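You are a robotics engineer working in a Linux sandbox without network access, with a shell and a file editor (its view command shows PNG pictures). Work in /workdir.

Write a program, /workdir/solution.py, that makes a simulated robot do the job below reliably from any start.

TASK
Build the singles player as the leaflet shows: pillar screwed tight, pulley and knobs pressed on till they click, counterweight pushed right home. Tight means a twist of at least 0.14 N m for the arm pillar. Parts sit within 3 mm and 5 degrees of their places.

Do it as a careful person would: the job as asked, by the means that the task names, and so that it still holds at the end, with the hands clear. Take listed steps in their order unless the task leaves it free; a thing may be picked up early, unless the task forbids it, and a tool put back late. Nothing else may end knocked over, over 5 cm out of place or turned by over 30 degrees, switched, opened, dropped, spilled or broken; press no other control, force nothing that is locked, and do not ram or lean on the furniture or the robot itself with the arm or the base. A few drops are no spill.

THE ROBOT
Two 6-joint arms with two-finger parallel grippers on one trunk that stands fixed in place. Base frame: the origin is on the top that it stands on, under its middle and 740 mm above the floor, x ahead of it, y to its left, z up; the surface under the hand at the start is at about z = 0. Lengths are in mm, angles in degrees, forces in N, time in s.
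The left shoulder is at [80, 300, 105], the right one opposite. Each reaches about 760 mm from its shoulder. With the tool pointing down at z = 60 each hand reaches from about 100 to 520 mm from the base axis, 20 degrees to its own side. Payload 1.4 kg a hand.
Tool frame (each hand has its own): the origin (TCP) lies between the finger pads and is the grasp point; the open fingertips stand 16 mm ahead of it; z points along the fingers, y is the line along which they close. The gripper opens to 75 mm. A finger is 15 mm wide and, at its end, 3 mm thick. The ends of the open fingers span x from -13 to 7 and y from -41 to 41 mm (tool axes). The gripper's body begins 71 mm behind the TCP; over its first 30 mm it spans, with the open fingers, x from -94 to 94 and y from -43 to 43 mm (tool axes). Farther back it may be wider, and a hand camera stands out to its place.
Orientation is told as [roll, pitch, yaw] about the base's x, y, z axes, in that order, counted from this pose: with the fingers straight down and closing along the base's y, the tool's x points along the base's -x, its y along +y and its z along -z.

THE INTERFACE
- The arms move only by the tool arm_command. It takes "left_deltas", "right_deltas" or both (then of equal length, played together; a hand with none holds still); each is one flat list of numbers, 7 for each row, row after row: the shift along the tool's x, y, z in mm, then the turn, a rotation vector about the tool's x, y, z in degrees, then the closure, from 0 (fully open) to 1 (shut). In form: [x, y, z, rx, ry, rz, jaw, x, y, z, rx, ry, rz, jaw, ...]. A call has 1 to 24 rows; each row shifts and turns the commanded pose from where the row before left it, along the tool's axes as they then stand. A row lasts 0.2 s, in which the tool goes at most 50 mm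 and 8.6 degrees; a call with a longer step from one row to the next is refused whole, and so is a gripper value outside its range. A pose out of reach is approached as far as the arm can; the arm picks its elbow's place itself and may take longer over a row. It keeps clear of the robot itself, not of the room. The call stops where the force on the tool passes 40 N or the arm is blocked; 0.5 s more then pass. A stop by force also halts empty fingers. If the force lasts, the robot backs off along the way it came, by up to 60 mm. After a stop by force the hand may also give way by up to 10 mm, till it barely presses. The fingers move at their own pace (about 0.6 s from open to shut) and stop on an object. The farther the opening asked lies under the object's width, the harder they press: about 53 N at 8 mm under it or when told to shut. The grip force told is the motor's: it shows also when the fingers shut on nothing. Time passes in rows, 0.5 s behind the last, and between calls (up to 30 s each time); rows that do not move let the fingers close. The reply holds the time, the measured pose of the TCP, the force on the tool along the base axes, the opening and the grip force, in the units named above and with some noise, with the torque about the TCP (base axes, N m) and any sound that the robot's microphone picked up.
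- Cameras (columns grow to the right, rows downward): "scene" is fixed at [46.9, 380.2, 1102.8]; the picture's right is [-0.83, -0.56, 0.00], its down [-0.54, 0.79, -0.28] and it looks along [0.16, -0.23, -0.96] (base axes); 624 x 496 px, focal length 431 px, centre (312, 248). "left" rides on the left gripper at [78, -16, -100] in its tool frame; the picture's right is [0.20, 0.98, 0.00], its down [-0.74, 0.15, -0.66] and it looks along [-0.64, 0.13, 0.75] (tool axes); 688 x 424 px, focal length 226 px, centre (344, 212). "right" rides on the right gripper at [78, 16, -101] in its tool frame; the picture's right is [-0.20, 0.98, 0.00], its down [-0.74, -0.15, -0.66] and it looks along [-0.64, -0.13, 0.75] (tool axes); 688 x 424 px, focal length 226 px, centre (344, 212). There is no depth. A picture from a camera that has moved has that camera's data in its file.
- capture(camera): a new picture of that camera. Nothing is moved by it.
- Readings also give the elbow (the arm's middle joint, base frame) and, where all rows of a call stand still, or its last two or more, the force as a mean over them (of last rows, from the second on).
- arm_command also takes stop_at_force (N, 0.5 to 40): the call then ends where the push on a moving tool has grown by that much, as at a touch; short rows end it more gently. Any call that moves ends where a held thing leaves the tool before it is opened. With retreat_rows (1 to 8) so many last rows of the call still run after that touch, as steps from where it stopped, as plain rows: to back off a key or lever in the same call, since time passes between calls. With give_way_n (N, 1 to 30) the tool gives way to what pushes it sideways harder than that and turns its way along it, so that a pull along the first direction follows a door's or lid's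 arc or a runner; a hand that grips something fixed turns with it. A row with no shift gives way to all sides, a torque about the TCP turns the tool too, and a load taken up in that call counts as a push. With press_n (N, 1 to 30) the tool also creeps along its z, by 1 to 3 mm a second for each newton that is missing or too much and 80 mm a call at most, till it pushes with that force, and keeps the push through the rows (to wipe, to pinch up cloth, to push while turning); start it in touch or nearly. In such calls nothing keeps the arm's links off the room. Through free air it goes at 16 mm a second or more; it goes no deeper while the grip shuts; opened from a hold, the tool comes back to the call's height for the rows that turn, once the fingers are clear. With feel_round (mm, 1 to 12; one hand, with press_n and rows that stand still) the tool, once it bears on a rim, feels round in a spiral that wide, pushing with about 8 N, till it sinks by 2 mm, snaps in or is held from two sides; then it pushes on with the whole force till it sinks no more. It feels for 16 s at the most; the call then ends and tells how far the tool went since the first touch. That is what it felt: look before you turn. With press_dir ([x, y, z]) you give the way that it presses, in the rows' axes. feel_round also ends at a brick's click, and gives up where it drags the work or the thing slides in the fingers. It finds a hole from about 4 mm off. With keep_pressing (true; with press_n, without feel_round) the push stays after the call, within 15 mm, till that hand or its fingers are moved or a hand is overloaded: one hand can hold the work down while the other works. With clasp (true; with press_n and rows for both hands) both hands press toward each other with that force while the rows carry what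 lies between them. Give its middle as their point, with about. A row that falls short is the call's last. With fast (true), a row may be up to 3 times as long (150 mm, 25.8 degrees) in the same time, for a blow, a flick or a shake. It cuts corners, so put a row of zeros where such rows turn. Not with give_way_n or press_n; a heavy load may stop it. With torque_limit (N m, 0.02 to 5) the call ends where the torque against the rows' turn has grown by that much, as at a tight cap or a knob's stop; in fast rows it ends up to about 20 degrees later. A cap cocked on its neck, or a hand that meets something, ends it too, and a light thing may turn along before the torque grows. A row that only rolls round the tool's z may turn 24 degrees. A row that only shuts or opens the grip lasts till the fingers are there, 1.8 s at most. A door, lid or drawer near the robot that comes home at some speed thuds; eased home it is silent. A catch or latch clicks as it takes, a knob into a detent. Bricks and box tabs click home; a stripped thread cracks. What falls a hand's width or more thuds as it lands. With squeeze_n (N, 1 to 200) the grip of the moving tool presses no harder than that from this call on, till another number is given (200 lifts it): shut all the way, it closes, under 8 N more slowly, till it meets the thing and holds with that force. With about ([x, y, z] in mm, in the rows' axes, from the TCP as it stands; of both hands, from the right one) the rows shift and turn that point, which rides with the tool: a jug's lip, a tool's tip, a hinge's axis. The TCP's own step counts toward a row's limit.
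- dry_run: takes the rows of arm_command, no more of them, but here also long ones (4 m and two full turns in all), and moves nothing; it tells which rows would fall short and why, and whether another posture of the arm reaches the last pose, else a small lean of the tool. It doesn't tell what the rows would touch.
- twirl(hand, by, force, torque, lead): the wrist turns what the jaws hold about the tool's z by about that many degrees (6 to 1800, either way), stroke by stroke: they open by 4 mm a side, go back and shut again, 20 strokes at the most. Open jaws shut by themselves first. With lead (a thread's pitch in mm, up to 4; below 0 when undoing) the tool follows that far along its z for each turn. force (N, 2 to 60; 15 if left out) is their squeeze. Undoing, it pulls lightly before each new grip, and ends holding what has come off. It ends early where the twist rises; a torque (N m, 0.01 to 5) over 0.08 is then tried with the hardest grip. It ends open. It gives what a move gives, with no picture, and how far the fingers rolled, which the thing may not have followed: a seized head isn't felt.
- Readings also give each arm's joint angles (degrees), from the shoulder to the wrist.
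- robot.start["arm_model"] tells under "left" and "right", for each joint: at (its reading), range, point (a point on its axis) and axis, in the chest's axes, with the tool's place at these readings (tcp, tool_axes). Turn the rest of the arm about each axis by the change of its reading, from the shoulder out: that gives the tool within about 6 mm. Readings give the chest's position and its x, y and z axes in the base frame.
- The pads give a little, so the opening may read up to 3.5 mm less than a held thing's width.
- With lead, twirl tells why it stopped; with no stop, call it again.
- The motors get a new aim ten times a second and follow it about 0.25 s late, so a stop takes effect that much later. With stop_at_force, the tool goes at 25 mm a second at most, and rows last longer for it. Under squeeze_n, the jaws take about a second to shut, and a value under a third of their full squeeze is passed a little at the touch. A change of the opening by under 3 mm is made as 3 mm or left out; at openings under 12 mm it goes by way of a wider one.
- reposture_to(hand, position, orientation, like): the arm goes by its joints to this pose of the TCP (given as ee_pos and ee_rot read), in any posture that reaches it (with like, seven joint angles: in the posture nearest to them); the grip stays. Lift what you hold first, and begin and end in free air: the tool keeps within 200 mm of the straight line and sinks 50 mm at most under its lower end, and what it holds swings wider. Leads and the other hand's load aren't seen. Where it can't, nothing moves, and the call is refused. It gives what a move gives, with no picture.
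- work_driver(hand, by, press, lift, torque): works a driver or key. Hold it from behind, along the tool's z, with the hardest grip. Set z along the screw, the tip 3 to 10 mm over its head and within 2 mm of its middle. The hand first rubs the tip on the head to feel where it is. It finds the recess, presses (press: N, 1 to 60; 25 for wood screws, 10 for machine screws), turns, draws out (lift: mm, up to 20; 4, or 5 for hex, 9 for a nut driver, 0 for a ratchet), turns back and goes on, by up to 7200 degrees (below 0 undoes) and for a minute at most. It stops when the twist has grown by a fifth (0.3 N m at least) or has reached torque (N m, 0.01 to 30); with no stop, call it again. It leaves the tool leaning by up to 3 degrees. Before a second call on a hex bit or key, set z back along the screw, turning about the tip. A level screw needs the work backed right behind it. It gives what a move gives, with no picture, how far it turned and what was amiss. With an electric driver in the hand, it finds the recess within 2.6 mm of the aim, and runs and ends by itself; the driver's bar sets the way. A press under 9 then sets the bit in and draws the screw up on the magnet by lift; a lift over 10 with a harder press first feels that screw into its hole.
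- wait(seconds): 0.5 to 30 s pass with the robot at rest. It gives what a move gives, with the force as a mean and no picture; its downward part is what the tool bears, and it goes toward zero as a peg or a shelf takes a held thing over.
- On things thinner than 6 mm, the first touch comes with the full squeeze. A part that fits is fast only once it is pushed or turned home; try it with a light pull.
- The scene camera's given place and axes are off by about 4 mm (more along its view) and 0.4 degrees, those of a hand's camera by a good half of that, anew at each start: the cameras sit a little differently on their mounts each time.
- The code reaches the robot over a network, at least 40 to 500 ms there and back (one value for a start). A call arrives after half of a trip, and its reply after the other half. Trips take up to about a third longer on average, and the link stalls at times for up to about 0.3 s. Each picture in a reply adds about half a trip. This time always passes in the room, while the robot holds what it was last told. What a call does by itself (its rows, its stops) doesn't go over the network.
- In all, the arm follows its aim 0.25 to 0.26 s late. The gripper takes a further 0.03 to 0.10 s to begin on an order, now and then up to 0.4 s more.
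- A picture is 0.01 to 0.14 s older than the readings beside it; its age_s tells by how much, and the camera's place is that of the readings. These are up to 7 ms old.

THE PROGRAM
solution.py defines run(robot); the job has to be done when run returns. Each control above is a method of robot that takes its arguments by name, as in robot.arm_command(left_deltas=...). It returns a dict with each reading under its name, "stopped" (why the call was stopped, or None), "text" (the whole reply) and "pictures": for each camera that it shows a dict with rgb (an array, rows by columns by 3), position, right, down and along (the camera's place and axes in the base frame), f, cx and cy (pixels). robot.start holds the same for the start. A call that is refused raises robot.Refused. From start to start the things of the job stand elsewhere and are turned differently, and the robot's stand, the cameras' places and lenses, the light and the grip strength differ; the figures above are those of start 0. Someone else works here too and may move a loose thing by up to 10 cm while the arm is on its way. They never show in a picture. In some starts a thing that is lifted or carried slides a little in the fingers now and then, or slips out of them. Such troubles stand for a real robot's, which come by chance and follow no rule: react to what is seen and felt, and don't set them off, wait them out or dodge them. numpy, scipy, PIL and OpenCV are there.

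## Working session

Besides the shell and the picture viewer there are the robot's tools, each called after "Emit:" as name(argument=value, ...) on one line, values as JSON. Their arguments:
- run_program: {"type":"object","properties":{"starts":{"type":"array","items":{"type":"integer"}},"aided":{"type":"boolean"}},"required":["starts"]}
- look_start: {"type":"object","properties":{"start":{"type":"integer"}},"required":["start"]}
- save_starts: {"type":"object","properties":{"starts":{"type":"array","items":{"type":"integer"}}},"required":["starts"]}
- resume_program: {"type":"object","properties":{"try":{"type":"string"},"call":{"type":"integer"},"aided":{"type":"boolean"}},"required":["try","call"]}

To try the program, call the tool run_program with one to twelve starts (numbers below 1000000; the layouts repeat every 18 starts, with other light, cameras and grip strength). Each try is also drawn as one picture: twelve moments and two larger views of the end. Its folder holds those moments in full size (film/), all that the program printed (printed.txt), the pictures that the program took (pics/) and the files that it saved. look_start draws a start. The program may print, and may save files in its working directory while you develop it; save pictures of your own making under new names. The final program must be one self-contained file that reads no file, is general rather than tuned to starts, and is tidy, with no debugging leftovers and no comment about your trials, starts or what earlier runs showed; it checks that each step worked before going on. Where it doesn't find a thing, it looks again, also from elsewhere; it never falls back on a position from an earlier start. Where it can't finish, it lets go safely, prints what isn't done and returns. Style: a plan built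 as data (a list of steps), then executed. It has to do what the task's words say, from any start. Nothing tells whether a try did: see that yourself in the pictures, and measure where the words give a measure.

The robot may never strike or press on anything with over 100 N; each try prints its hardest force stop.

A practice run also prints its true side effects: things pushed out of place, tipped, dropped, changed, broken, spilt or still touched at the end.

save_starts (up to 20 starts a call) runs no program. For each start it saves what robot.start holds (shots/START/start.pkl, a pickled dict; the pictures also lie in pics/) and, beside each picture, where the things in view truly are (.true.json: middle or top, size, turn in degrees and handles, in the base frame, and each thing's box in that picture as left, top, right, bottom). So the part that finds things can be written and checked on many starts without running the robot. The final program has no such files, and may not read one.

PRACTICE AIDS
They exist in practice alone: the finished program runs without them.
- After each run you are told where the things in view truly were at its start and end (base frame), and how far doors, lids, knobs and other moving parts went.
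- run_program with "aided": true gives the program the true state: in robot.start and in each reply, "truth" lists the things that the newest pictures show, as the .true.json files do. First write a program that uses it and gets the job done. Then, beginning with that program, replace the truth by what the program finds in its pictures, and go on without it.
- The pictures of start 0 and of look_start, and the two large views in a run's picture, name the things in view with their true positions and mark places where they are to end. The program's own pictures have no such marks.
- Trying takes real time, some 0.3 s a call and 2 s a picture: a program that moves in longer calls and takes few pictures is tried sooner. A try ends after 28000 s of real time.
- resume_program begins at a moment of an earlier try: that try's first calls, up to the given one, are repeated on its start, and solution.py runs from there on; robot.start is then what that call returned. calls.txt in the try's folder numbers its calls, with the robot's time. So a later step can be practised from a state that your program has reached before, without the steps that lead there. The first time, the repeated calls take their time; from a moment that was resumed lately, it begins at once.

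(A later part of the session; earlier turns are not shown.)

```bash
cd /workdir; cat src/e_cell.py
```

```text
# ---------------------------------------------------------------- the work cell: what stands where, and ways through it

FLAT = (12, 12, .01, .01, .01, 3)       # the spread for a thing that lies level at a known height
GROUND = ('table', 'blue')
Sighting = namedtuple('Sighting', 'view name pose weight support')


def joint_path(arm, stations, step, swing):
    """Joint angles from station to station, slowing down at each."""
    path = []
    for a, b in zip(stations, stations[1:]):
        points = np.array([arm.frames(a + (b - a) * t)[-1][:3, 3] for t in np.linspace(0, 1, 4)])
        n = int(max(norm(np.diff(points, axis=0)).sum() / step, norm(b - a) / swing)) + 2
        t = np.arange(1, n + 1) / n
        path += list(a + (b - a) * (t - .12 * np.sin(2 * np.pi * t))[:, None])
    return path


def raised(arm, q, lift):
    """A posture like q with the hand higher; it draws in and tips outward as the joints demand."""
    foot, _, _, wrist, _ = arm.frames(q)
    out, _, up = unmove(foot, wrist[:3, 3]) + (-20, 0, lift)
    angles = arm.elbow(min(out, np.sqrt(max(500 ** 2 - up ** 2, 0))), up)
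    return np.clip(np.r_[q[0], angles, q[1:4].sum() - angles.sum(), q[4:]], LOW + 2, HIGH - 2)


class Cell:
    def __init__(self, robot):
        self.robot = robot
        self.sounds = []        # the snaps and pops of the present step
        self.arms = [Arm(robot, name, self.sounds) for name in ('left', 'right')]
        self.mat = self.plinth = self.leaflet = None
        self.loose = {}         # where the parts lie that are not built in
        self.built = []         # the steps that are done
        self.views = []         # the pictures that serve the calibration
        self.random = np.random.default_rng(0)

    def other(self, arm):
        return self.arms[arm is self.arms[0]]

    def assembly(self):
        return [solid for step in self.built for solid in placed(step.part.solids, self.plinth @ step.seat)]

    def fixtures(self):
        return [*placed(PLINTH, self.plinth), *self.assembly(), *placed(CRADLE, self.mat),
                *placed(LEAFLET, self.leaflet), *MAST, *FOOT_PLATES]

    def things(self, but=None):
        """The solids of all that stands on the mat and the table."""
        return self.fixtures() + [solid for part, X in self.loose.items() if part is not but
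                                  for solid in placed(part.solids, X)]

    def on_mat(self, points):
        """How far inside the mat's edge these points lie."""
        beyond = abs(unmove(self.mat, points)[..., :2]) - MAT[0].posts[0]
        return MAT[0].rounded - norm(np.maximum(beyond, 0)) - np.minimum(beyond.max(-1), 0)

    def ground(self, points):
        """The height of what a thing would rest on, at or under these points."""
        spots = np.asarray(points) * (1, 1, 0)
        return np.select([PLINTH[0].moved(self.plinth).gap(spots + 30 * UP) < 0,
                          CRADLE[0].moved(self.mat).gap(spots + 10 * UP) < 0, self.on_mat(spots) > 0],
                         [PLINTH_TOP, CRADLE_BED, MAT_TOP])

    def laid(self, part, attitude, spot):
        """The part's pose if it rests in that attitude with its middle over the spot."""
        X = shift(*spot[:2] - part.middle(attitude)[:2]) @ attitude
        return shift(z=float(self.ground(part.middle(X))) - part.lowest(X)) @ X

    def propped(self, part, X):
        """The pose in which the part, tipping downhill from X, leans on whatever stands higher under it."""
        for _ in range(2):
            dots = dots_of(placed(part.solids, X))
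            middle, floor = dots.mean(0), self.ground(dots)
            if np.ptp(floor) == 0:
                break
            plane = np.c_[np.ones(len(dots)), (dots - middle)[:, :2]]
            lift, *slope = linprog([1, *-5 * unit(floor @ plane[:, 1:])], -plane, dots[:, 2] - floor,
                                   bounds=[(None, None), (-.7, .7), (-.7, .7)]).x
            tip = twist([0, 0, lift, *np.degrees(np.arctan([slope[1], -slope[0], 0]))])
            X = shift(*middle) @ tip @ shift(*-middle) @ X
        return X

    def lies_low(self, part, X):
        """Whether the part lies level on the table or the mat, not on the plinth or on other things."""
        return abs(X[2, :3]).max() > .999 and part.lowest(X) < CRADLE_BED + 2

    def off_edge(self, part, X, margin):
        """Whether the part keeps that far from the mat's edge."""
        inside = self.on_mat(dots_of(placed(part.solids, X)))
        return inside.min() > margin or inside.max() < -margin

    def obstacles(self, arm, but=None, parked=False):
        other = [solid.grown(15) for solid in sum(self.other(arm).body(PARKED if parked else None), [])]
        return Obstacles([TABLE, *placed(MAT, self.mat), *self.things(but), *other])

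    def room(self, arm, q, obstacles, enough, load=(), width=None):
        """The least gap between the arm, with what it holds, and all else."""
        hand, links = arm.body(q, width)
        load, own = placed(load, arm.tool(q)), Obstacles(links[:2])
        least = obstacles.room(hand + load + links[1:], enough)
        return least if least < 0 else min(own.room(load, least), own.room(hand, least - LEEWAY, -LEEWAY) + LEEWAY)

    def route(self, arm, goal, load=(), margin=14.):
        """Stations in joint space that lead to the goal clear of everything."""
        obstacles, ends = self.obstacles(arm), (arm.q, goal)
        spots = [arm.tool(q)[:3, 3] for q in ends]
        snug = [self.room(arm, q, obstacles, margin, load) - 1.5 for q in ends]

        def free(stations, margin):
            path = joint_path(arm, stations, 9, 2.5)
            for i in np.argsort(np.arange(len(path)) % 5, kind='stable'):
                at = arm.tool(path[i])[:3, 3]
                need = min(margin, *(gap + max(0, norm(at - spot) - 35) / 4 for gap, spot in zip(snug, spots)))
                if self.room(arm, path[i], obstacles, need, load) < need:
                    return False
            return arm.allows(path, len(path) - 2)

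        def arches():
            for lift in (0, 20, 45, 80, 130, 190):
                top = max(spot[2] for spot in spots) + lift
                for lifts in ((lift, lift), [top - spot[2] for spot in spots]):
                    yield [arm.q, *(raised(arm, q, up) for q, up in zip(ends, lifts) if up > 1), goal]

        def detours():
            for _ in range(60):
                first, last = (raised(arm, q, self.random.uniform(20, 200)) for q in ends)
                between = self.random.normal(np.r_[(first[0] + last[0]) / 2, PARKED[1:]], (15, 15, 20, 15, 20, 50))
                yield [arm.q, first, np.clip(between, LOW + 3, HIGH - 3), last, goal]

        for ways, share in ((arches, 1), (arches, .6), (detours, .6), (arches, .3), (detours, .3)):
            for stations in ways():
                if free(stations, margin * share):
                    return stations
        raise Trouble(f'the {arm.name} arm finds no free way')

    def travel(self, arm, goal, load=(), margin=14.):
        if not arm.drive(joint_path(arm, self.route(arm, goal, load, margin), 36, 7)):
            raise Trouble(f'the {arm.name} arm was stopped on its way')

    def park(self, arm):
        if abs(arm.q - PARKED).max() > 3:
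            self.travel(arm, PARKED)

    def look(self, arm):
        return arm.look(sum(self.other(arm).body(), []))

    def overview(self):
        view = Camera(self.robot, 'scene').capture()
        view.screens = [solid for arm in self.arms for solid in sum(arm.body(), [])]
        return view

    # Finding the big things

    def find_flat(self, views, solids, against, z, spread, turns):
        """Where a big thing of one colour lies, from the patch of that colour."""
        proofs = [(view.eye, *view.evidence(solids[0].colour, against, 7)) for view in views]
        spots = np.vstack([eye + (far - eye)[votes > 0] * ((z - eye[2]) / (far[votes > 0, 2:] - eye[2]))
                           for eye, far, votes in proofs])
        if len(spots) < 20:
            raise Trouble(f'nothing {solids[0].colour} is in sight')

        def score(v):
            solid = solids[0].moved(shift(v[0], v[1], z) @ rz(v[2]))
            return sum(votes[solid.hides(eye, far)].sum() for eye, far, votes in proofs)

        x, y, yaw = max((best_of(score, (*np.median(spots, axis=0)[:2], yaw), spread) for yaw in turns), key=score)
        return shift(x, y, z) @ rz(yaw)

    def find_leaflet(self, views):
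        proofs = [(view.eye, *view.evidence('white', GROUND + ('black',), 9)) for view in views]

        def pose(v):
            return levelled(self.mat, 0) @ shift(183 + np.clip(v[0], -25, 25), v[1]) @ rz(np.clip(v[2], -5, 5))

        def score(v):
            solid = LEAFLET[0].moved(pose(v))
            return sum(votes[solid.hides(eye, far)].sum() for eye, far, votes in proofs)

        self.leaflet = pose(best_of(score, (0, 0, 0), (5, 70, 1))) @ shift(-6)     # rather too near than too far

    def get_bearings(self):
        """Lifts the arms, looks about, and finds the mat, the plinth and the leaflet roughly."""
        for arm in self.arms:
            arm.drive(joint_path(arm, [arm.q, raised(arm, arm.q, 90), np.r_[arm.q[0], PARKED[1:]]], 36, 7))
        for azimuth in (35, -5, PARKED[0]):
            for arm in self.arms:
                arm.drive(joint_path(arm, [arm.q, np.r_[azimuth, PARKED[1:]]], 36, 7))
                self.views.append(self.look(arm))
        views = [*self.views, self.overview()]
        self.mat = self.find_flat(views, MAT, ['table'], MAT_TOP, (25, 70, 4), (0,))
        self.plinth = self.find_flat(views, PLINTH, GROUND, PLINTH_TOP, (30, 30, 20), (0, 60, 120))
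        self.find_leaflet(views)

    # Calibration

    def lookouts(self, arm):
        """Many postures that keep the hand high, each with its camera's pose."""
        found = []
        for q in self.random.uniform((-110, -45, 50, 25, 50, -112), (110, 45, 130, 85, 130, 112), (9000, 6)):
            tool = arm.tool(q)
            camera = tool @ arm.mount
            if 140 < tool[2, 3] < 300 and tool[2, 2] < -.65 and camera[2, 2] < -.45 and camera[2, 3] > 200:
                found.append((q, camera))
        return found

    @staticmethod
    def in_frame(camera, points):
        """Which points a hand's camera at that pose has in its picture, past the gripper."""
        p = unmove(camera, points)
        across, down = abs(p[..., 0]) / np.maximum(p[..., 2], 1), p[..., 1] / np.maximum(p[..., 2], 1)
        return (across < 1.4) & (abs(down) < .86) & ((down < -.15) | (across > .9))

    def calibration_postures(self, arm, count):
        """Postures as unlike as can be that all show the plinth from nearby."""
        corners = move(self.plinth, [(x, y, 0) for x in (-125, 0, 125) for y in (-100, 0, 100)])
        rated = sorted(self.lookouts(arm), key=lambda pair: norm(pair[1][:3, 3] - self.plinth[:3, 3])
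                       - 45 * self.in_frame(pair[1], corners).sum())
        obstacles = self.obstacles(arm, parked=True)
        pool = np.array(list(itertools.islice(
            (q for q, _ in rated if self.room(arm, q, obstacles, 45) >= 45 and not arm.cramped(q)), 150)))
        chosen = [pool[0]]
        while len(chosen) < count:
            apart = [norm((pool - q) / (1.5, 1, 1, 1, 1, 3)) for q in chosen]
            chosen.append(pool[np.argmax(np.min(apart, axis=0))])
        return sorted(chosen, key=lambda q: q[5])

    def sighting(self, view, name, rough):
        """The plinth's or the mat's pose in a picture's own frame, with the weight that it deserves."""
        solids, X = {'plinth': (PLINTH, self.plinth), 'mat': (MAT, self.mat)}[name]
        screens = placed(PLINTH[:1] * (name == 'mat'), self.plinth) + placed(LEAFLET, self.leaflet) + MAST
        if rough:
            far, votes = view.evidence('brown', GROUND, 9)

            def tried(v, X=X):
                return view.T @ twist(np.r_[0, 0, 0, v[:3]]) @ inv(view.T) @ shift(*v[3:5]) @ X @ rz(v[5])

            usual = np.array([3, 3, 3, 12, 12, 4])
            X = tried(best_of(lambda v: votes[solids[0].moved(tried(v)).hides(view.eye, far)].sum()
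                              - np.square(v / usual).sum(), 0 * usual, usual))
        spread = (12, 12, 12, 2, 2, 2) if rough else (5, 5, 5, 1, 1, 1)
        seen = fit([view], solids, X, spread, view.T, screens=screens)
        scatter = np.linalg.inv(seen.info + 1e-5 * np.eye(6)) + np.diag(np.repeat((.5, .15), 3) ** 2)
        return Sighting(view, name, inv(view.T) @ seen.pose, np.linalg.cholesky(np.linalg.inv(scatter)).T,
                        seen.support * (seen.count > 60))

    def adjust(self, sightings):
        """Finds the arms' errors and the plinth's and mat's places that explain the sightings best."""
        sightings = [seen for seen in sightings if seen.support > .45]
        if len({seen.view.arm for seen in sightings}) < 2:
            raise Trouble('the plinth was not seen well enough')

        def unpack(x):
            return ({arm: x[14 * i:14 * i + 14] for i, arm in enumerate(self.arms)},
                    {'plinth': shift(*x[28:30], PLINTH_TOP) @ rz(x[30]), 'mat': shift(*x[31:33], MAT_TOP) @ rz(x[33])})

        def misses(x):
            errors, marks = unpack(x)
            out = [weight @ untwist(inv(view.arm.tool(view.q, errors[view.arm]) @ view.arm.mount)
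                                    @ marks[name] @ inv(pose)) for view, name, pose, weight, _ in sightings]
            out = [miss / np.sqrt(1 + norm(miss) / 6) for miss in out]
            for arm in self.arms:
                drift = arm.tool(arm.home, errors[arm]) - arm.frames(arm.home)[-1]
                out += [(errors[arm] - USUAL_ERRORS) / ERROR_SPREAD, drift[:3, 3] / 4]
            return np.concatenate(out)

        start = np.concatenate([*(arm.errors for arm in self.arms),
                                *((X[0, 3], X[1, 3], heading(X[:, 0])) for X in (self.plinth, self.mat))])
        errors, marks = unpack(least_squares(misses, start, x_scale='jac', ftol=1e-4).x)
        self.plinth, self.mat = marks['plinth'], marks['mat']
        for arm in self.arms:
            arm.errors = errors[arm]
        for view in self.views:
            view.arm.aim_view(view)

    def calibrate(self):
        for arm in self.arms:
            for q in self.calibration_postures(arm, 6):
                self.travel(arm, q, margin=40)
                self.views.append(self.look(arm))
            self.travel(arm, PARKED, margin=40)
        self.work_out_errors()

    def work_out_errors(self):
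        for arm in self.arms:
            arm.find_mount([view for view in self.views if view.arm is arm])
        for view in self.views:
            view.arm.aim_view(view)
        either_way = []
        for self.plinth in (self.plinth, self.plinth @ rz(180)):
            either_way.append((self.plinth, [self.sighting(view, 'plinth', True) for view in self.views]))
        self.plinth, sightings = max(either_way, key=lambda way: sum(seen.support for seen in way[1]))
        self.adjust(sightings)
        self.mat = self.find_flat(self.views[::2], MAT, ['table'], MAT_TOP, (25, 70, 4), (0,))
        self.mat = fit(self.views[::2], MAT, self.mat, FLAT, screens=self.things()).pose
        self.find_leaflet(self.views)
        for _ in range(2):
            self.adjust([self.sighting(view, name, False) for view in self.views for name in ('plinth', 'mat')])
```

```bash
cd /workdir; cat src/f_find.py
```

```text
# ---------------------------------------------------------------- finding the loose parts

SEARCH_ORDER = [PLATTER, TONE_ARM, HUB, ADAPTER, IDLER, BEARING, VOLUME_KNOB, SPEED_KNOB, PULLEY, REST, WEIGHT, PILLAR]
Pattern = namedtuple('Pattern', 'ways steps levels colours weights')
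Find = namedtuple('Find', 'merit pose support')
MERIT = attrgetter('merit')
PLAUSIBLE, SURE = .56, .77      # merits of a find


def samples(solids, heights):
    """Points at these heights in the solids, which count for their colours, and round them, which count against."""
    dots = dots_of(solids)
    spans = (np.arange(low - 8, high + 8, 2.) for low, high in zip(dots.min(0)[:2], dots.max(0)))
    grid = np.array(list(itertools.product(*spans, heights)))
    gaps = np.array([solid.gap(grid) for solid in solids])
    colours = np.array([NAMES.index(solid.colour) for solid in solids])[gaps.argmin(0)]
    zones, present, rows = ((gaps.min(0) < -1, 1), (abs(gaps.min(0) - 5.5) < 2, -.7)), np.unique(colours), []
    for colour, (where, weight) in itertools.product(present, zones):
        points = np.random.default_rng(0).permutation(grid[where & (colours == colour)])[:80]
        rows += [(*point, colour, weight / len(points) / len(present)) for point in points]
    rows = np.array(rows)
    return rows[:, :3], rows[:, 3].astype(int), rows[:, 4]


class Chart:
    """The colours that the pictures agree on, on a grid at two heights over the ground."""
    PITCH, LEVELS = 2.5, (4., 12.)

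    def __init__(self, cell, views, spots):
        self.corner = spots.min(0)[:2] - 110
        counts = ((np.ptp(spots, axis=0)[:2] + 220) / self.PITCH).astype(int)
        flat = self.corner + self.PITCH * np.moveaxis(np.indices(counts), 0, -1)
        floor = np.dstack([flat, cell.ground(np.dstack([flat, 0 * flat[..., 0]]))])
        self.points = np.array([floor + level * UP for level in self.LEVELS])
        points, screens = self.points.reshape(-1, 3), cell.fixtures()
        votes = np.zeros((len(points), len(NAMES)), np.float32)
        on_table = (abs(points[:, 1] - cell.mat[1, 3]) < TABLE_END) & (points[:, 0] > -55)
        for view in views:
            near = np.flatnonzero(on_table & (norm(points - view.eye) < 600))
            near = near[view.sees(points[near], screens)]
            u, v = view.pixels(points[near]).round().astype(int).T
            votes[near, view.names[v, u]] += np.square(300 / norm(points[near] - view.eye))
        self.shares = (votes @ LIKENESS / (votes.sum(1, keepdims=True) + .1)).reshape(*self.points.shape[:3], -1)

    def blank(self, solids):
        """Wipes out what these solids account for."""
        for solid in solids:
            near = norm(self.points - solid.centre) < solid.radius + 4
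            near[near] = solid.gap(self.points[near]) < 4
            self.shares[near] = 0

    def pattern(self, part, attitude):
        """The part's samples as steps on the grid, for each of its turns."""
        X = shift(*-part.middle(attitude)[:2], -part.lowest(attitude)) @ attitude
        points, colours, weights = samples(placed(part.solids, X), self.LEVELS)
        turns = [rz(yaw) for yaw in part.yaws(attitude, 5 if part.folds else 15)]
        steps = np.array([np.round(move(T, points)[:, :2] / self.PITCH) for T in turns]).astype(int)
        return Pattern([T @ attitude for T in turns], steps, np.searchsorted(self.LEVELS, points[:, 2]), colours, weights)

    def rough_match(self, pattern):
        """How well the pattern matches at each cell, on average over its turns."""
        reach, match = abs(pattern.steps).max(), 0
        for level, colour in set(zip(pattern.levels, pattern.colours)):
            own = (pattern.levels == level) & (pattern.colours == colour)
            kernel = np.zeros((2 * reach + 1,) * 2, np.float32)
            np.add.at(kernel, tuple(np.moveaxis(pattern.steps[:, own] + reach, -1, 0)), pattern.weights[own])
            match += cv2.filter2D(self.shares[level, ..., colour], -1, kernel, borderType=cv2.BORDER_CONSTANT)
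        return match / len(pattern.ways)

    def best_turns(self, pattern, cells):
        """The turns of the pattern that match best at any of these cells, as (score, attitude, spot)."""
        at = np.clip(cells[:, None] + pattern.steps[:, None], 0, np.array(self.shares.shape[1:3]) - 1)
        scores = self.shares[pattern.levels, at[..., 0], at[..., 1], pattern.colours] @ pattern.weights
        best = scores.max(1)
        tops = [k for k in np.argsort(-best) if best[k] >= max(best[k - 1], best[(k + 1) % len(best)])][:3]
        return [(best[k], pattern.ways[k], self.corner + self.PITCH * cells[scores[k].argmax()]) for k in tops]

    def guesses(self, part):
        """The likeliest places of the part, each as a list of the attitudes and spots to try there."""
        patterns = [self.pattern(part, attitude) for attitude in part.attitudes()]
        match = np.max([self.rough_match(pattern) for pattern in patterns], axis=0)
        peaks = np.argwhere((match == cv2.dilate(match, np.ones((11, 11)))) & (match > max(.02, .3 * match.max())))
        around, places = np.array(list(itertools.product(range(-3, 4), repeat=2))), []
        for peak in sorted(peaks, key=lambda peak: -match[tuple(peak)])[:30]:
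            options = [option for pattern in patterns for option in self.best_turns(pattern, peak + around)]
            top = max(score for score, _, _ in options)
            places.append((top, [(way, spot) for score, way, spot in options if score > .7 * top]))
        return [options for top, options in sorted(places, key=lambda place: -place[0]) if top > .1]


class Finder(Cell):
    def open_spots(self):
        """A grid over the table, where a part might lie."""
        spots = np.array(list(itertools.product(range(-50, 560, 30), range(-570, 571, 30), [0.])))
        spots += np.c_[0 * spots[:, 0], self.mat[1, 3] + 0 * spots[:, 0], 0 * spots[:, 0]]
        spots[:, 2] = self.ground(spots) + 10
        return spots[np.min([solid.gap(spots) for solid in self.fixtures()], axis=0) > 6]

    def clearness(self, arm, q, spots):
        """How well the arm's camera shows each spot from that posture, from 0 to 1."""
        camera = arm.tool(q) @ arm.mount
        rays = unmove(camera, spots)
        steep = (camera[2, 3] - spots[:, 2]) / norm(rays)
        worth = self.in_frame(camera, spots) * np.minimum(330 / norm(rays) * np.minimum(steep + .3, 1), 1) ** 3
        seen = np.flatnonzero(worth > .1)
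        for solid in [*placed(PLINTH[:1], self.plinth), *MAST, *arm.body(q)[1][:2], self.other(arm).body(PARKED)[1][0]]:
            worth[seen] *= ~solid.hides(camera[:3, 3], spots[seen], 8)
        return worth

    def survey(self, spots, known=()):
        """Takes pictures till each spot has been seen well from two places, counting the known ones."""
        lack = 1.3 - sum(self.clearness(view.arm, view.q, spots) for view in known) * np.ones(len(spots))
        offers = [(arm, q, self.clearness(arm, q, spots)) for arm in self.arms for q, _ in self.lookouts(arm)]
        obstacles, chosen = {arm: self.obstacles(arm, parked=True) for arm in self.arms}, []
        while len(chosen) < 14:
            gains = [np.minimum(worth, np.maximum(lack, 0)) @ np.maximum(lack, 0) for _, _, worth in offers]
            if max(gains) < min(1.5, len(spots) / 20):
                break
            arm, q, worth = offers.pop(np.argmax(gains))
            if self.room(arm, q, obstacles[arm], 45) >= 45 and not arm.cramped(q):
                chosen.append((arm, q))
                lack -= worth
        views = []
        for arm in self.arms:
            for q in sorted((q for own, q in chosen if own is arm), key=lambda q: q[0]):
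                self.park(self.other(arm))
                self.travel(arm, q, margin=40)
                views.append(self.look(arm))
        return views

    def refind_plinth(self):
        """Finds the plinth after it has been moved."""
        was = self.plinth
        views = self.survey(move(was, [(x, y, 12) for x in range(-210, 211, 60) for y in range(-180, 181, 60)]))
        rough = self.find_flat(views, PLINTH, GROUND, PLINTH_TOP, (30, 30, 20), heading(was[:, 0]) + np.r_[-60, 0, 60])
        model = PLINTH + placed(self.assembly(), inv(was))
        self.plinth = max((fit(views, model, rough @ rz(yaw), FLAT) for yaw in (0, 180)), key=SUPPORT).pose

    def rated(self, views, part, seen, screens):
        """A fit's merit, by the part's edges and by its colours."""
        contrasts = [view.contrast(placed(part.solids, seen.pose), screens) for view in views]
        contrasts = [value for value in contrasts if value is not None]
        return .65 * seen.support + .35 * np.mean(contrasts) if contrasts and seen.count >= 40 else 0.

    def unlikeliness(self, part, X):
        """What speaks against a pose: that the part is in something, reaches into the mat or overhangs it too far."""
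        dots, middle = dots_of(placed(part.solids, X)), part.middle(X)
        if min(solid.gap(middle) for solid in self.things(part)) < -3:
            return 1.
        low = dots[dots[:, 2] < MAT_TOP - 2]
        amiss = self.on_mat(low).max() if len(low) else -self.on_mat(middle)
        return .04 * np.clip(amiss - 1, 0, 5) + .03 * (X[2, 2] < .5)

    def settled(self, views, part, attitude, spot, rounds):
        """The part's best fit near the spot: lying flat, on either side of an edge, or leaning off it."""
        X, screens = self.laid(part, attitude, spot), self.things(part)

        def tried(start, spread, handicap=0.):
            seen = fit(views, part.solids, start, spread, None, rounds, screens, .02)
            Y = shift(z=part.lowest(start) - part.lowest(seen.pose)) @ seen.pose
            return Find(self.rated(views, part, seen, screens) - self.unlikeliness(part, Y) - handicap, Y, seen.support)

        floors = np.unique(self.ground(circle(7, 0, 6) + part.middle(X)))
        flat = max((tried(shift(z=floor - part.lowest(X)) @ X, (6, 6, .5, .05, .05, 10)) for floor in floors), key=MERIT)
        leaning = [self.propped(part, Y) for Y in (X, flat.pose)]
        return max([flat, *(tried(Y, (6, 6, 2.5, 6, 6, 10), .03) for Y in leaning if norm(Y[2, :3] - X[2, :3]) > .02)],
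                   key=MERIT)

    def perched(self, views, part, X, spread):
        """The part's best fit near X if it rests on other things, at whatever height and slant."""
        things = self.things(part)
        seen = fit(views, part.solids, X, spread, screens=things, swell=.005)
        gap = Obstacles([TABLE, *placed(MAT, self.mat), *things]).room(placed(part.solids, seen.pose), 9, -9)
        return Find((self.rated(views, part, seen, things) - .04) * (abs(gap) < 7), seen.pose, seen.support)

    @staticmethod
    def by_colour(views, part, X):
        """The pose near X, free in all directions, that matches the part's colours best."""
        solids, middle = placed(part.solids, X), part.middle(X)
        points, colours, weights = samples(solids, np.arange(part.lowest(X) + 2, dots_of(solids)[:, 2].max(), 3))

        def pose(v):
            return shift(*middle) @ twist(v) @ shift(*-middle)

        def score(v):
            pixels = [np.clip(view.pixels(move(pose(v), points)), 0, view.size - 1).round().astype(int) for view in views]
            return sum(LIKENESS[view.names[at[:, 1], at[:, 0]], colours] @ weights for view, at in zip(views, pixels))

        return pose(best_of(score, (0, 0, 15, 0, 0, 0), (25, 25, 15, 12, 12, 30), 14, 300)) @ X

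    def nearest_views(self, views, point):
        showing = [view for view in views if view.sees(point[None], self.things())[0]]
        return sorted(showing, key=lambda view: norm(view.eye - point))[:4]

    def find(self, part, views, chart, hint=None):
        """The best of the fits at the places that the chart suggests; the weight is first looked for in its cradle."""
        best, places = Find(0., None, 0.), chart.guesses(part)
        cradle = [(levelled(self.mat, 0) @ ry(90), move(self.mat, CRADLE[0].centre))]
        for place in [cradle] * (part is WEIGHT) + places:
            nearest = self.nearest_views(views, part.middle(self.laid(part, *place[0])))
            best = max(best, *(self.settled(nearest, part, *guess, COARSE[2:6]) for guess in place), key=MERIT)
            if best.merit > (PLAUSIBLE if place is cradle else SURE):
                return best
        starts = [place[0] for place in places[:4]] + [(way, hint) for way in part.attitudes()[:2] if hint is not None]
        for X in (self.laid(part, *start) for start in starts if best.merit < PLAUSIBLE + .1):
            nearest = self.nearest_views(views, part.middle(X) + 40 * UP)
            best = max(best, self.perched(nearest, part, self.by_colour(nearest, part, X), (6, 6, 6, 6, 6, 8)), key=MERIT)
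        return best

    def seek(self, parts, around=None, known=()):
        """Looks for these parts, the large ones first: round the given point, and then all over the table."""
        for reach in [160] * (around is not None) + [None]:
            spots = self.open_spots()
            spots = spots[norm(spots - around * (1, 1, 0)) < reach] if reach else spots
            views, known = [*known, *self.survey(spots, known)], ()
            chart = Chart(self, views, spots)
            chart.blank([solid for part, X in self.loose.items() for solid in placed(part.solids, X)])
            for part in sorted(parts, key=SEARCH_ORDER.index):
                merit, X, _ = self.find(part, views, chart, around)
                if merit > PLAUSIBLE:
                    self.loose[part] = X
                    chart.blank(placed(part.solids, X))
            parts = [part for part in parts if part not in self.loose]
            if not parts:
                break

    def study(self, views, part):
        """Corrects a loose part's pose by close pictures; the worse it fits, the more widely it is tried."""
        X = self.loose[part]
        attitude, spot = untilted(X), part.middle(X)
        best = self.settled(views, part, attitude, spot, COARSE)
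        if not self.lies_low(part, X):
            best = max(best, self.perched(views, part, X, (5, 5, 2.5, 3, 3, 5)), key=MERIT)
        if best.merit < SURE:
            best = max(best, *(self.settled(views, part, attitude, spot + way, FINE[1:]) for way in circle(3.5, 0, 6)),
                       key=MERIT)
        for ways, wanted in (([attitude], 1 if part is REST else SURE - .04), (part.attitudes(), SURE - .08)):
            if best.merit < wanted:
                rival = max((self.settled(views, part, rz(yaw) @ way, spot, COARSE)
                             for way in ways for yaw in part.yaws(way, 30)), key=MERIT)
                best = rival if rival.merit > best.merit + .02 else best
        screens = self.things(part)
        seen = fit(views[-1:], part.solids, best.pose, (2, 2, .2, .1, .1, 2), None, FINE[1:], screens, .02)
        merit = self.rated(views[-1:], part, seen, screens) - .02
        if merit < PLAUSIBLE and (seen.support < .6 or merit < .4):        # shiny metal shows little colour
            raise Astray(f'the {part.name} is not where it was')
        self.loose[part] = seen.pose
```

```bash
cd /workdir; cat src/g_plan.py
```

```text
# ---------------------------------------------------------------- planning grips and the way of a part to its seat

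SLACK = 11.         # how much wider than a part the fingers stand as they come and go
SNUG = .55          # the share of that, and of the other clearances, that has to do in a tight spot
HOVER = 42.         # how far above its grip the hand stops to look at a part
STANDOFF = 11.5     # how far short of the first touch it stops to look at a seat
AFAR = (0, 90, 75, 90, 0)       # a posture, but for its azimuth, with the hand well away from the robot
STEEPEST = np.cos(np.radians(54))
ACROSS = ry(-90)                # turns the tool to point at a part's axis from its x side
COST = attrgetter('cost')
Approach = namedtuple('Approach', 'way reach force')    # from where and how far the hand comes, and how hard it pushes
FROM_ABOVE = Approach(UP, HOVER, 0)


def bite(part, lean):
    """The tool's pose on a part, leaning so from its axis: as deep as what lies under the part allows."""
    low, high = part.band
    for height, depth in itertools.product((.5, .6, .7, .8), np.arange(5, 14.1, .5)):
        G = shift(z=low + (high - low) * (height if abs(lean) < 90 else 1 - height)) @ ry(lean + 180) @ shift(z=-depth)
        tips = move(G, FINGER)
        if ((abs(lean) > 60 or tips[:, 2].min() > low + 1.7) and (abs(lean) < 120 or tips[:, 2].max() < high - 1.7)
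                and (not 35 < abs(lean) < 145 or (-np.sign(lean) * tips[:, 0]).max() < part.width(0) / 2 - part.spare)):
            return G
    return None


def squared(part, X):
    """The pose of a round part, turned about its axis so that its y is level."""
    return X if part.folds or abs(X[2, 2]) > .9999 else X @ rz(heading(X[2, :2]))


@dataclass(eq=False)
class Hold:
    """One way for an arm to have a part at some pose."""
    arm: Arm
    pose: np.ndarray    # the part's
    grip: np.ndarray    # the tool's, in the part's frame
    width: float
    approach: Approach = FROM_ABOVE
    ease: float = 1.    # the share of the usual clearances that it has
    cost: float = 0.

    @property
    def tool(self):
        return self.pose @ self.grip

    def before(self, share=1.):
        """The tool's pose on its approach, at that share of the way back."""
        return shift(*self.approach.way * self.approach.reach * share) @ self.tool

    @property
    def opening(self):
        return min(OPEN, self.width + SLACK * self.ease)


class Planner:
    """Finds the next carry for a step: to the seat if that can be done, else to where the part can be taken anew."""

    def __init__(self, cell, step, shunned=()):
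        self.cell, self.step, self.part, self.shunned = cell, step, step.part, shunned
        self.obstacles = {arm: cell.obstacles(arm, self.part, parked=True) for arm in cell.arms}
        bites = ((lean, bite(self.part, lean)) for lean in np.arange(-172.5, 180.1, 7.5))
        self.bites = {lean: G for lean, G in bites if G is not None}
        self.fits, self.known, self.questions = cache(self.fits), {}, 0

    def fits(self, hold):
        """Whether the hand is clear there and on its approach."""
        arm, own, others = hold.arm, Obstacles(placed(self.part.solids, hold.pose)), self.obstacles[hold.arm]
        postures = []
        for share in (0, 1, .5):
            q = arm.solve(hold.before(share), 1.5 if share else 2.5)
            if q is None or q[2] < STRETCHED * hold.ease:
                return False
            hand, links = arm.body(q, hold.opening)
            for obstacles, movers, gap in ((others, hand[:2], 1), (own, hand, 2), (others, hand[2:], 5),
                                           (others, links[1:], 8), (Obstacles(links[:2]), hand, 2 - LEEWAY)):
                gap = min(gap, gap * hold.ease)
                if obstacles.room(movers, gap, gap) < gap:
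                    return False
            postures.append(q)
        there, above, between = postures
        last = [above, between, there, there + arm.strain_for(-hold.approach.way * hold.approach.force, there)]
        if (last[-1] < LOW).any() or (last[-1] > HIGH).any():
            return False
        inward = shift(*unit(arm.foot - hold.tool[:2, 3]) * LEEWAY * hold.ease)
        last += [np.clip(arm.solve(inward @ arm.tool(q), -np.inf), LOW + 1, HIGH - 1) for q in (there, above)]
        if not any(arm.cramped(q) for q in last):
            return True
        stations = [arm.q, np.r_[arm.q[0], AFAR], np.r_[above[0], AFAR], raised(arm, above, 60)]
        self.questions += 1
        return self.questions < 250 and arm.allows(
            [*(q for a, b in zip(stations, stations[1:]) for q in np.linspace(a, b, 5)[1:]), *last], len(last))

    def awkwardness(self, hold):
        """What speaks against a hold: joints near their limits, a lean, an earlier failure there."""
        arm, T, slack = hold.arm, hold.tool, np.inf
        for pose in (T, hold.before()):
            q = arm.solve(pose) if norm(pose[:2, 3] - arm.foot) < 680 else None
            if q is None:
                return np.inf
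            slack = np.minimum(slack, np.minimum(q - LOW, HIGH - q))
        failures = sum(norm(untwist(inv(bad) @ shift(z=bad[2, 3] - T[2, 3]) @ T)) < 25 for bad in self.shunned)
        return (1, 1, 3, 1, 1, 1) @ np.exp(-slack / 7) + 2 * abs(T[2, 1]) + 2 * (T[2, 0] + .15) ** 2 + 3 * failures

    def grips(self, leans, ease):
        """The ways to take the part, each as its kind, the tool's pose, the width and a cost."""
        part, length = self.part, self.part.band[1]
        for side in part.sides or range(0, 360, 15):
            for lean in leans or self.bites:
                grip = rz(side) @ self.bites[lean] @ shift(z=4 * (ease - 1))
                yield (lean, side * bool(part.folds)), grip, part.width(side), 0
            for flip in (90, -90) * (len(part.solids) == 1 and not leans):
                yield ('by its ends', flip), rz(side) @ shift(11.5, 0, length / 2) @ ACROSS @ rz(flip), length, 3

    def holds(self, poses, approach=FROM_ABOVE, leans=None, ease=1.):
        """The holds within reach for any of the poses (each comes with a cost): kind by kind, the cheapest first."""
        kinds = {}
        for (X, extra), (kind, grip, width, cost) in itertools.product(poses, self.grips(leans, ease)):
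            T = X @ grip
            for arm in self.cell.arms * bool(T[2, 2] < -STEEPEST and abs(T[2, 1]) < .6):
                hold = Hold(arm, X, grip, width, approach, ease)
                hold.cost = extra + cost + self.awkwardness(hold)
                if np.isfinite(hold.cost):
                    kinds.setdefault((arm.name, kind), []).append(hold)
        return {kind: sorted(holds, key=COST) for kind, holds in kinds.items()}

    def match(self, *choices):
        """The cheapest holds of one kind that fit, one from each choice; those that don't fit are struck off."""
        while True:
            rows = [[choice.get(kind) for choice in choices] for kind in choices[0]]
            row = min(filter(all, rows), key=lambda row: sum(holds[0].cost for holds in row), default=[])
            misfits = next((holds for holds in row if not self.fits(holds[0])), None)
            if misfits is None:
                return [holds[0] for holds in row]
            del misfits[0]

    def seatings(self):
        step, seat = self.step, self.cell.plinth @ self.step.seat
        poses = [(seat @ rz(360 * k / self.part.folds), 0) for k in range(self.part.folds)] or [(seat, 0)]
        for force, ease in itertools.product((step.force + 5, 0), (1, SNUG)):
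            holds = self.holds(poses, Approach(seat[:3, 2], step.travel + STANDOFF, force), ease=ease)
            if self.match(holds):
                return holds
        raise Trouble(f'no hand can get at the seat of the {self.part.name}')

    def strokes(self):
        """The holds, 10 degrees apart, of the longest clockwise stroke round the part in its seat."""
        seat, width, best = self.cell.plinth @ self.step.seat, self.part.width(0), (-1e9, [])
        for arm, lean in itertools.product(self.cell.arms, np.arange(-45, 46, 7.5)):
            holds = [Hold(arm, seat, rz(-side) @ self.bites[lean], width, Approach(UP, 24, 3)) for side in range(0, 360, 10)]
            fitting = [arm.solve(hold.tool, 5) is not None and self.fits(hold) for hold in holds]
            for first in np.flatnonzero(fitting):
                n = next(n for n in range(12) if n == 11 or not fitting[(first + n) % 36])
                stroke = (holds * 2)[first:first + n]
                swing = abs(np.diff([arm.solve(hold.tool) for hold in stroke], axis=0)).sum(0)
                best = max(best, (n - abs(lean) / 10 - swing[:5].sum() / 100, stroke), key=lambda pair: pair[0])
        if len(best[1]) < 3:
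            raise Trouble(f'no hand has room to turn the {self.part.name}')
        return best[1]

    def pinch(self, short):
        """A hold over the tube, one finger behind the weight, which is so far short, and one before the pivot."""
        X, holds = self.cell.plinth @ self.step.seat @ shift(z=short), []
        between = shift(21.3, 0, (WEIGHT_LENGTH - PIVOT_TO_WEIGHT - short) / 2) @ ACROSS
        for arm, side, flip in itertools.product(self.cell.arms, range(0, 360, 10), (90, -90)):
            hold = Hold(arm, X, rz(side) @ between @ rz(flip) @ shift(-1.7), OPEN, Approach(UP, 30, 0))
            if hold.tool[2, 2] < -.78:
                holds.append(replace(hold, cost=self.awkwardness(hold) + 8 * (1 + hold.tool[2, 2])))
        for ease, hold in itertools.product((1, SNUG), sorted(holds, key=COST)):
            if np.isfinite(hold.cost) and self.fits(replace(hold, ease=ease)):
                return hold
        raise Trouble(f'no hand has room to push the {self.part.name} home')

    def takings(self, X, ease=1.):
        key = X.tobytes(), ease
            self.known[key] = self.holds([(squared(self.part, X), 0)], ease=ease)

    def tippings(self, X):
        """The holds at which a round part is let go a little short of standing upright at X."""
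        key = X.tobytes()
            poses = [(X @ rz(yaw) @ ry(tilt), tilt / 8) for yaw in range(0, 360, 45) for tilt in (8, 16)]
            poses = [(shift(z=self.part.lowest(X) - self.part.lowest(Y)) @ Y, cost) for Y, cost in poses]
            self.known[key] = self.holds(poses if X[2, 2] > .99 and not self.part.folds else [],
                                         leans=[lean for lean in self.bites if 40 < abs(lean) < 70])

    def rests(self, start, attitude, any_turn=False):
        """Free places to put the part down in that attitude, the handiest first."""
        cell, part = self.cell, self.part
        feet = np.array([arm.foot for arm in cell.arms])
        near = [feet[np.argmin(norm(feet - X[:2, 3]))] for X in (start, cell.plinth @ self.step.seat)]
        spots = np.array(list(itertools.product(range(100, 460, 30), range(-600, 601, 30))), float)
        spots = spots[abs(spots[:, 1] - cell.mat[1, 3]) < TABLE_END - 60]
        awkward = sum(np.square((norm(spots - foot) - 320) / 60) for foot in near) + norm(spots - start[:2, 3]) / 200
        things, used = Obstacles(cell.things(part)), []
        yaws = range(0, 360, 45) if any_turn or attitude[2, 2] < .5 or part.folds else (0,)
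        for spot in spots[np.argsort(awkward)]:
            if len(used) < 10 and all(norm(spot - other) > 50 for other in used):
                poses = [cell.laid(part, rz(yaw) @ attitude, spot) for yaw in yaws]
                poses = [X for X in poses if cell.off_edge(part, X, 10) and things.room(placed(part.solids, X), 28) >= 28]
                used += [spot] * bool(poses)
                yield from poses

    def carry(self, takings, Y):
        return self.match(takings, self.takings(Y)) or self.match(takings, self.tippings(Y))

    def stopover(self, X, takings, seatings):
        """A carry to a place from which one more takes the part to its seat, or else two more."""
        attitudes = [ACROSS] if self.step.how == 'squeeze' else [EYE]
        if X[2, 2] < .7 and self.step.how != 'squeeze':
            attitudes.append(untilted(squared(self.part, X)) if X[2, 2] > -.7 else ACROSS)
        places, good = [Y for attitude in attitudes for Y in self.rests(X, attitude)], []
        for Y in places:
            if self.match(self.takings(Y), seatings):
                good.append(Y)
                if self.carry(takings, Y):
                    return self.carry(takings, Y)
        for Y in places:
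            if self.match(takings, self.takings(Y)) and any(self.carry(self.takings(Y), Z) for Z in good):
                return self.carry(takings, Y)
        return []

    def next_carry(self, X):
        """The holds at which to take the part and to let it go, and whether that is in its seat."""
        seatings = self.seatings()
        for ease in (1, SNUG):
            takings = self.takings(X, ease)
            direct = self.match(takings, seatings)
            carry = direct or self.match(takings) and self.stopover(X, takings, seatings)
            if carry:
                return *carry, bool(direct)
        raise Astray(f'no hand can take the {self.part.name} to its seat')

    def way_out(self, taken):
        """Where to put the part in hand down: where it was taken, if it lay well there."""
        if self.cell.lies_low(self.part, taken.pose):
            return taken
        for Y in self.rests(taken.pose, untilted(taken.pose), any_turn=True):
            if self.fits(replace(taken, pose=Y, approach=FROM_ABOVE)):
                return replace(taken, pose=Y)
        raise Trouble(f'there is no room to put the {self.part.name} down')
```

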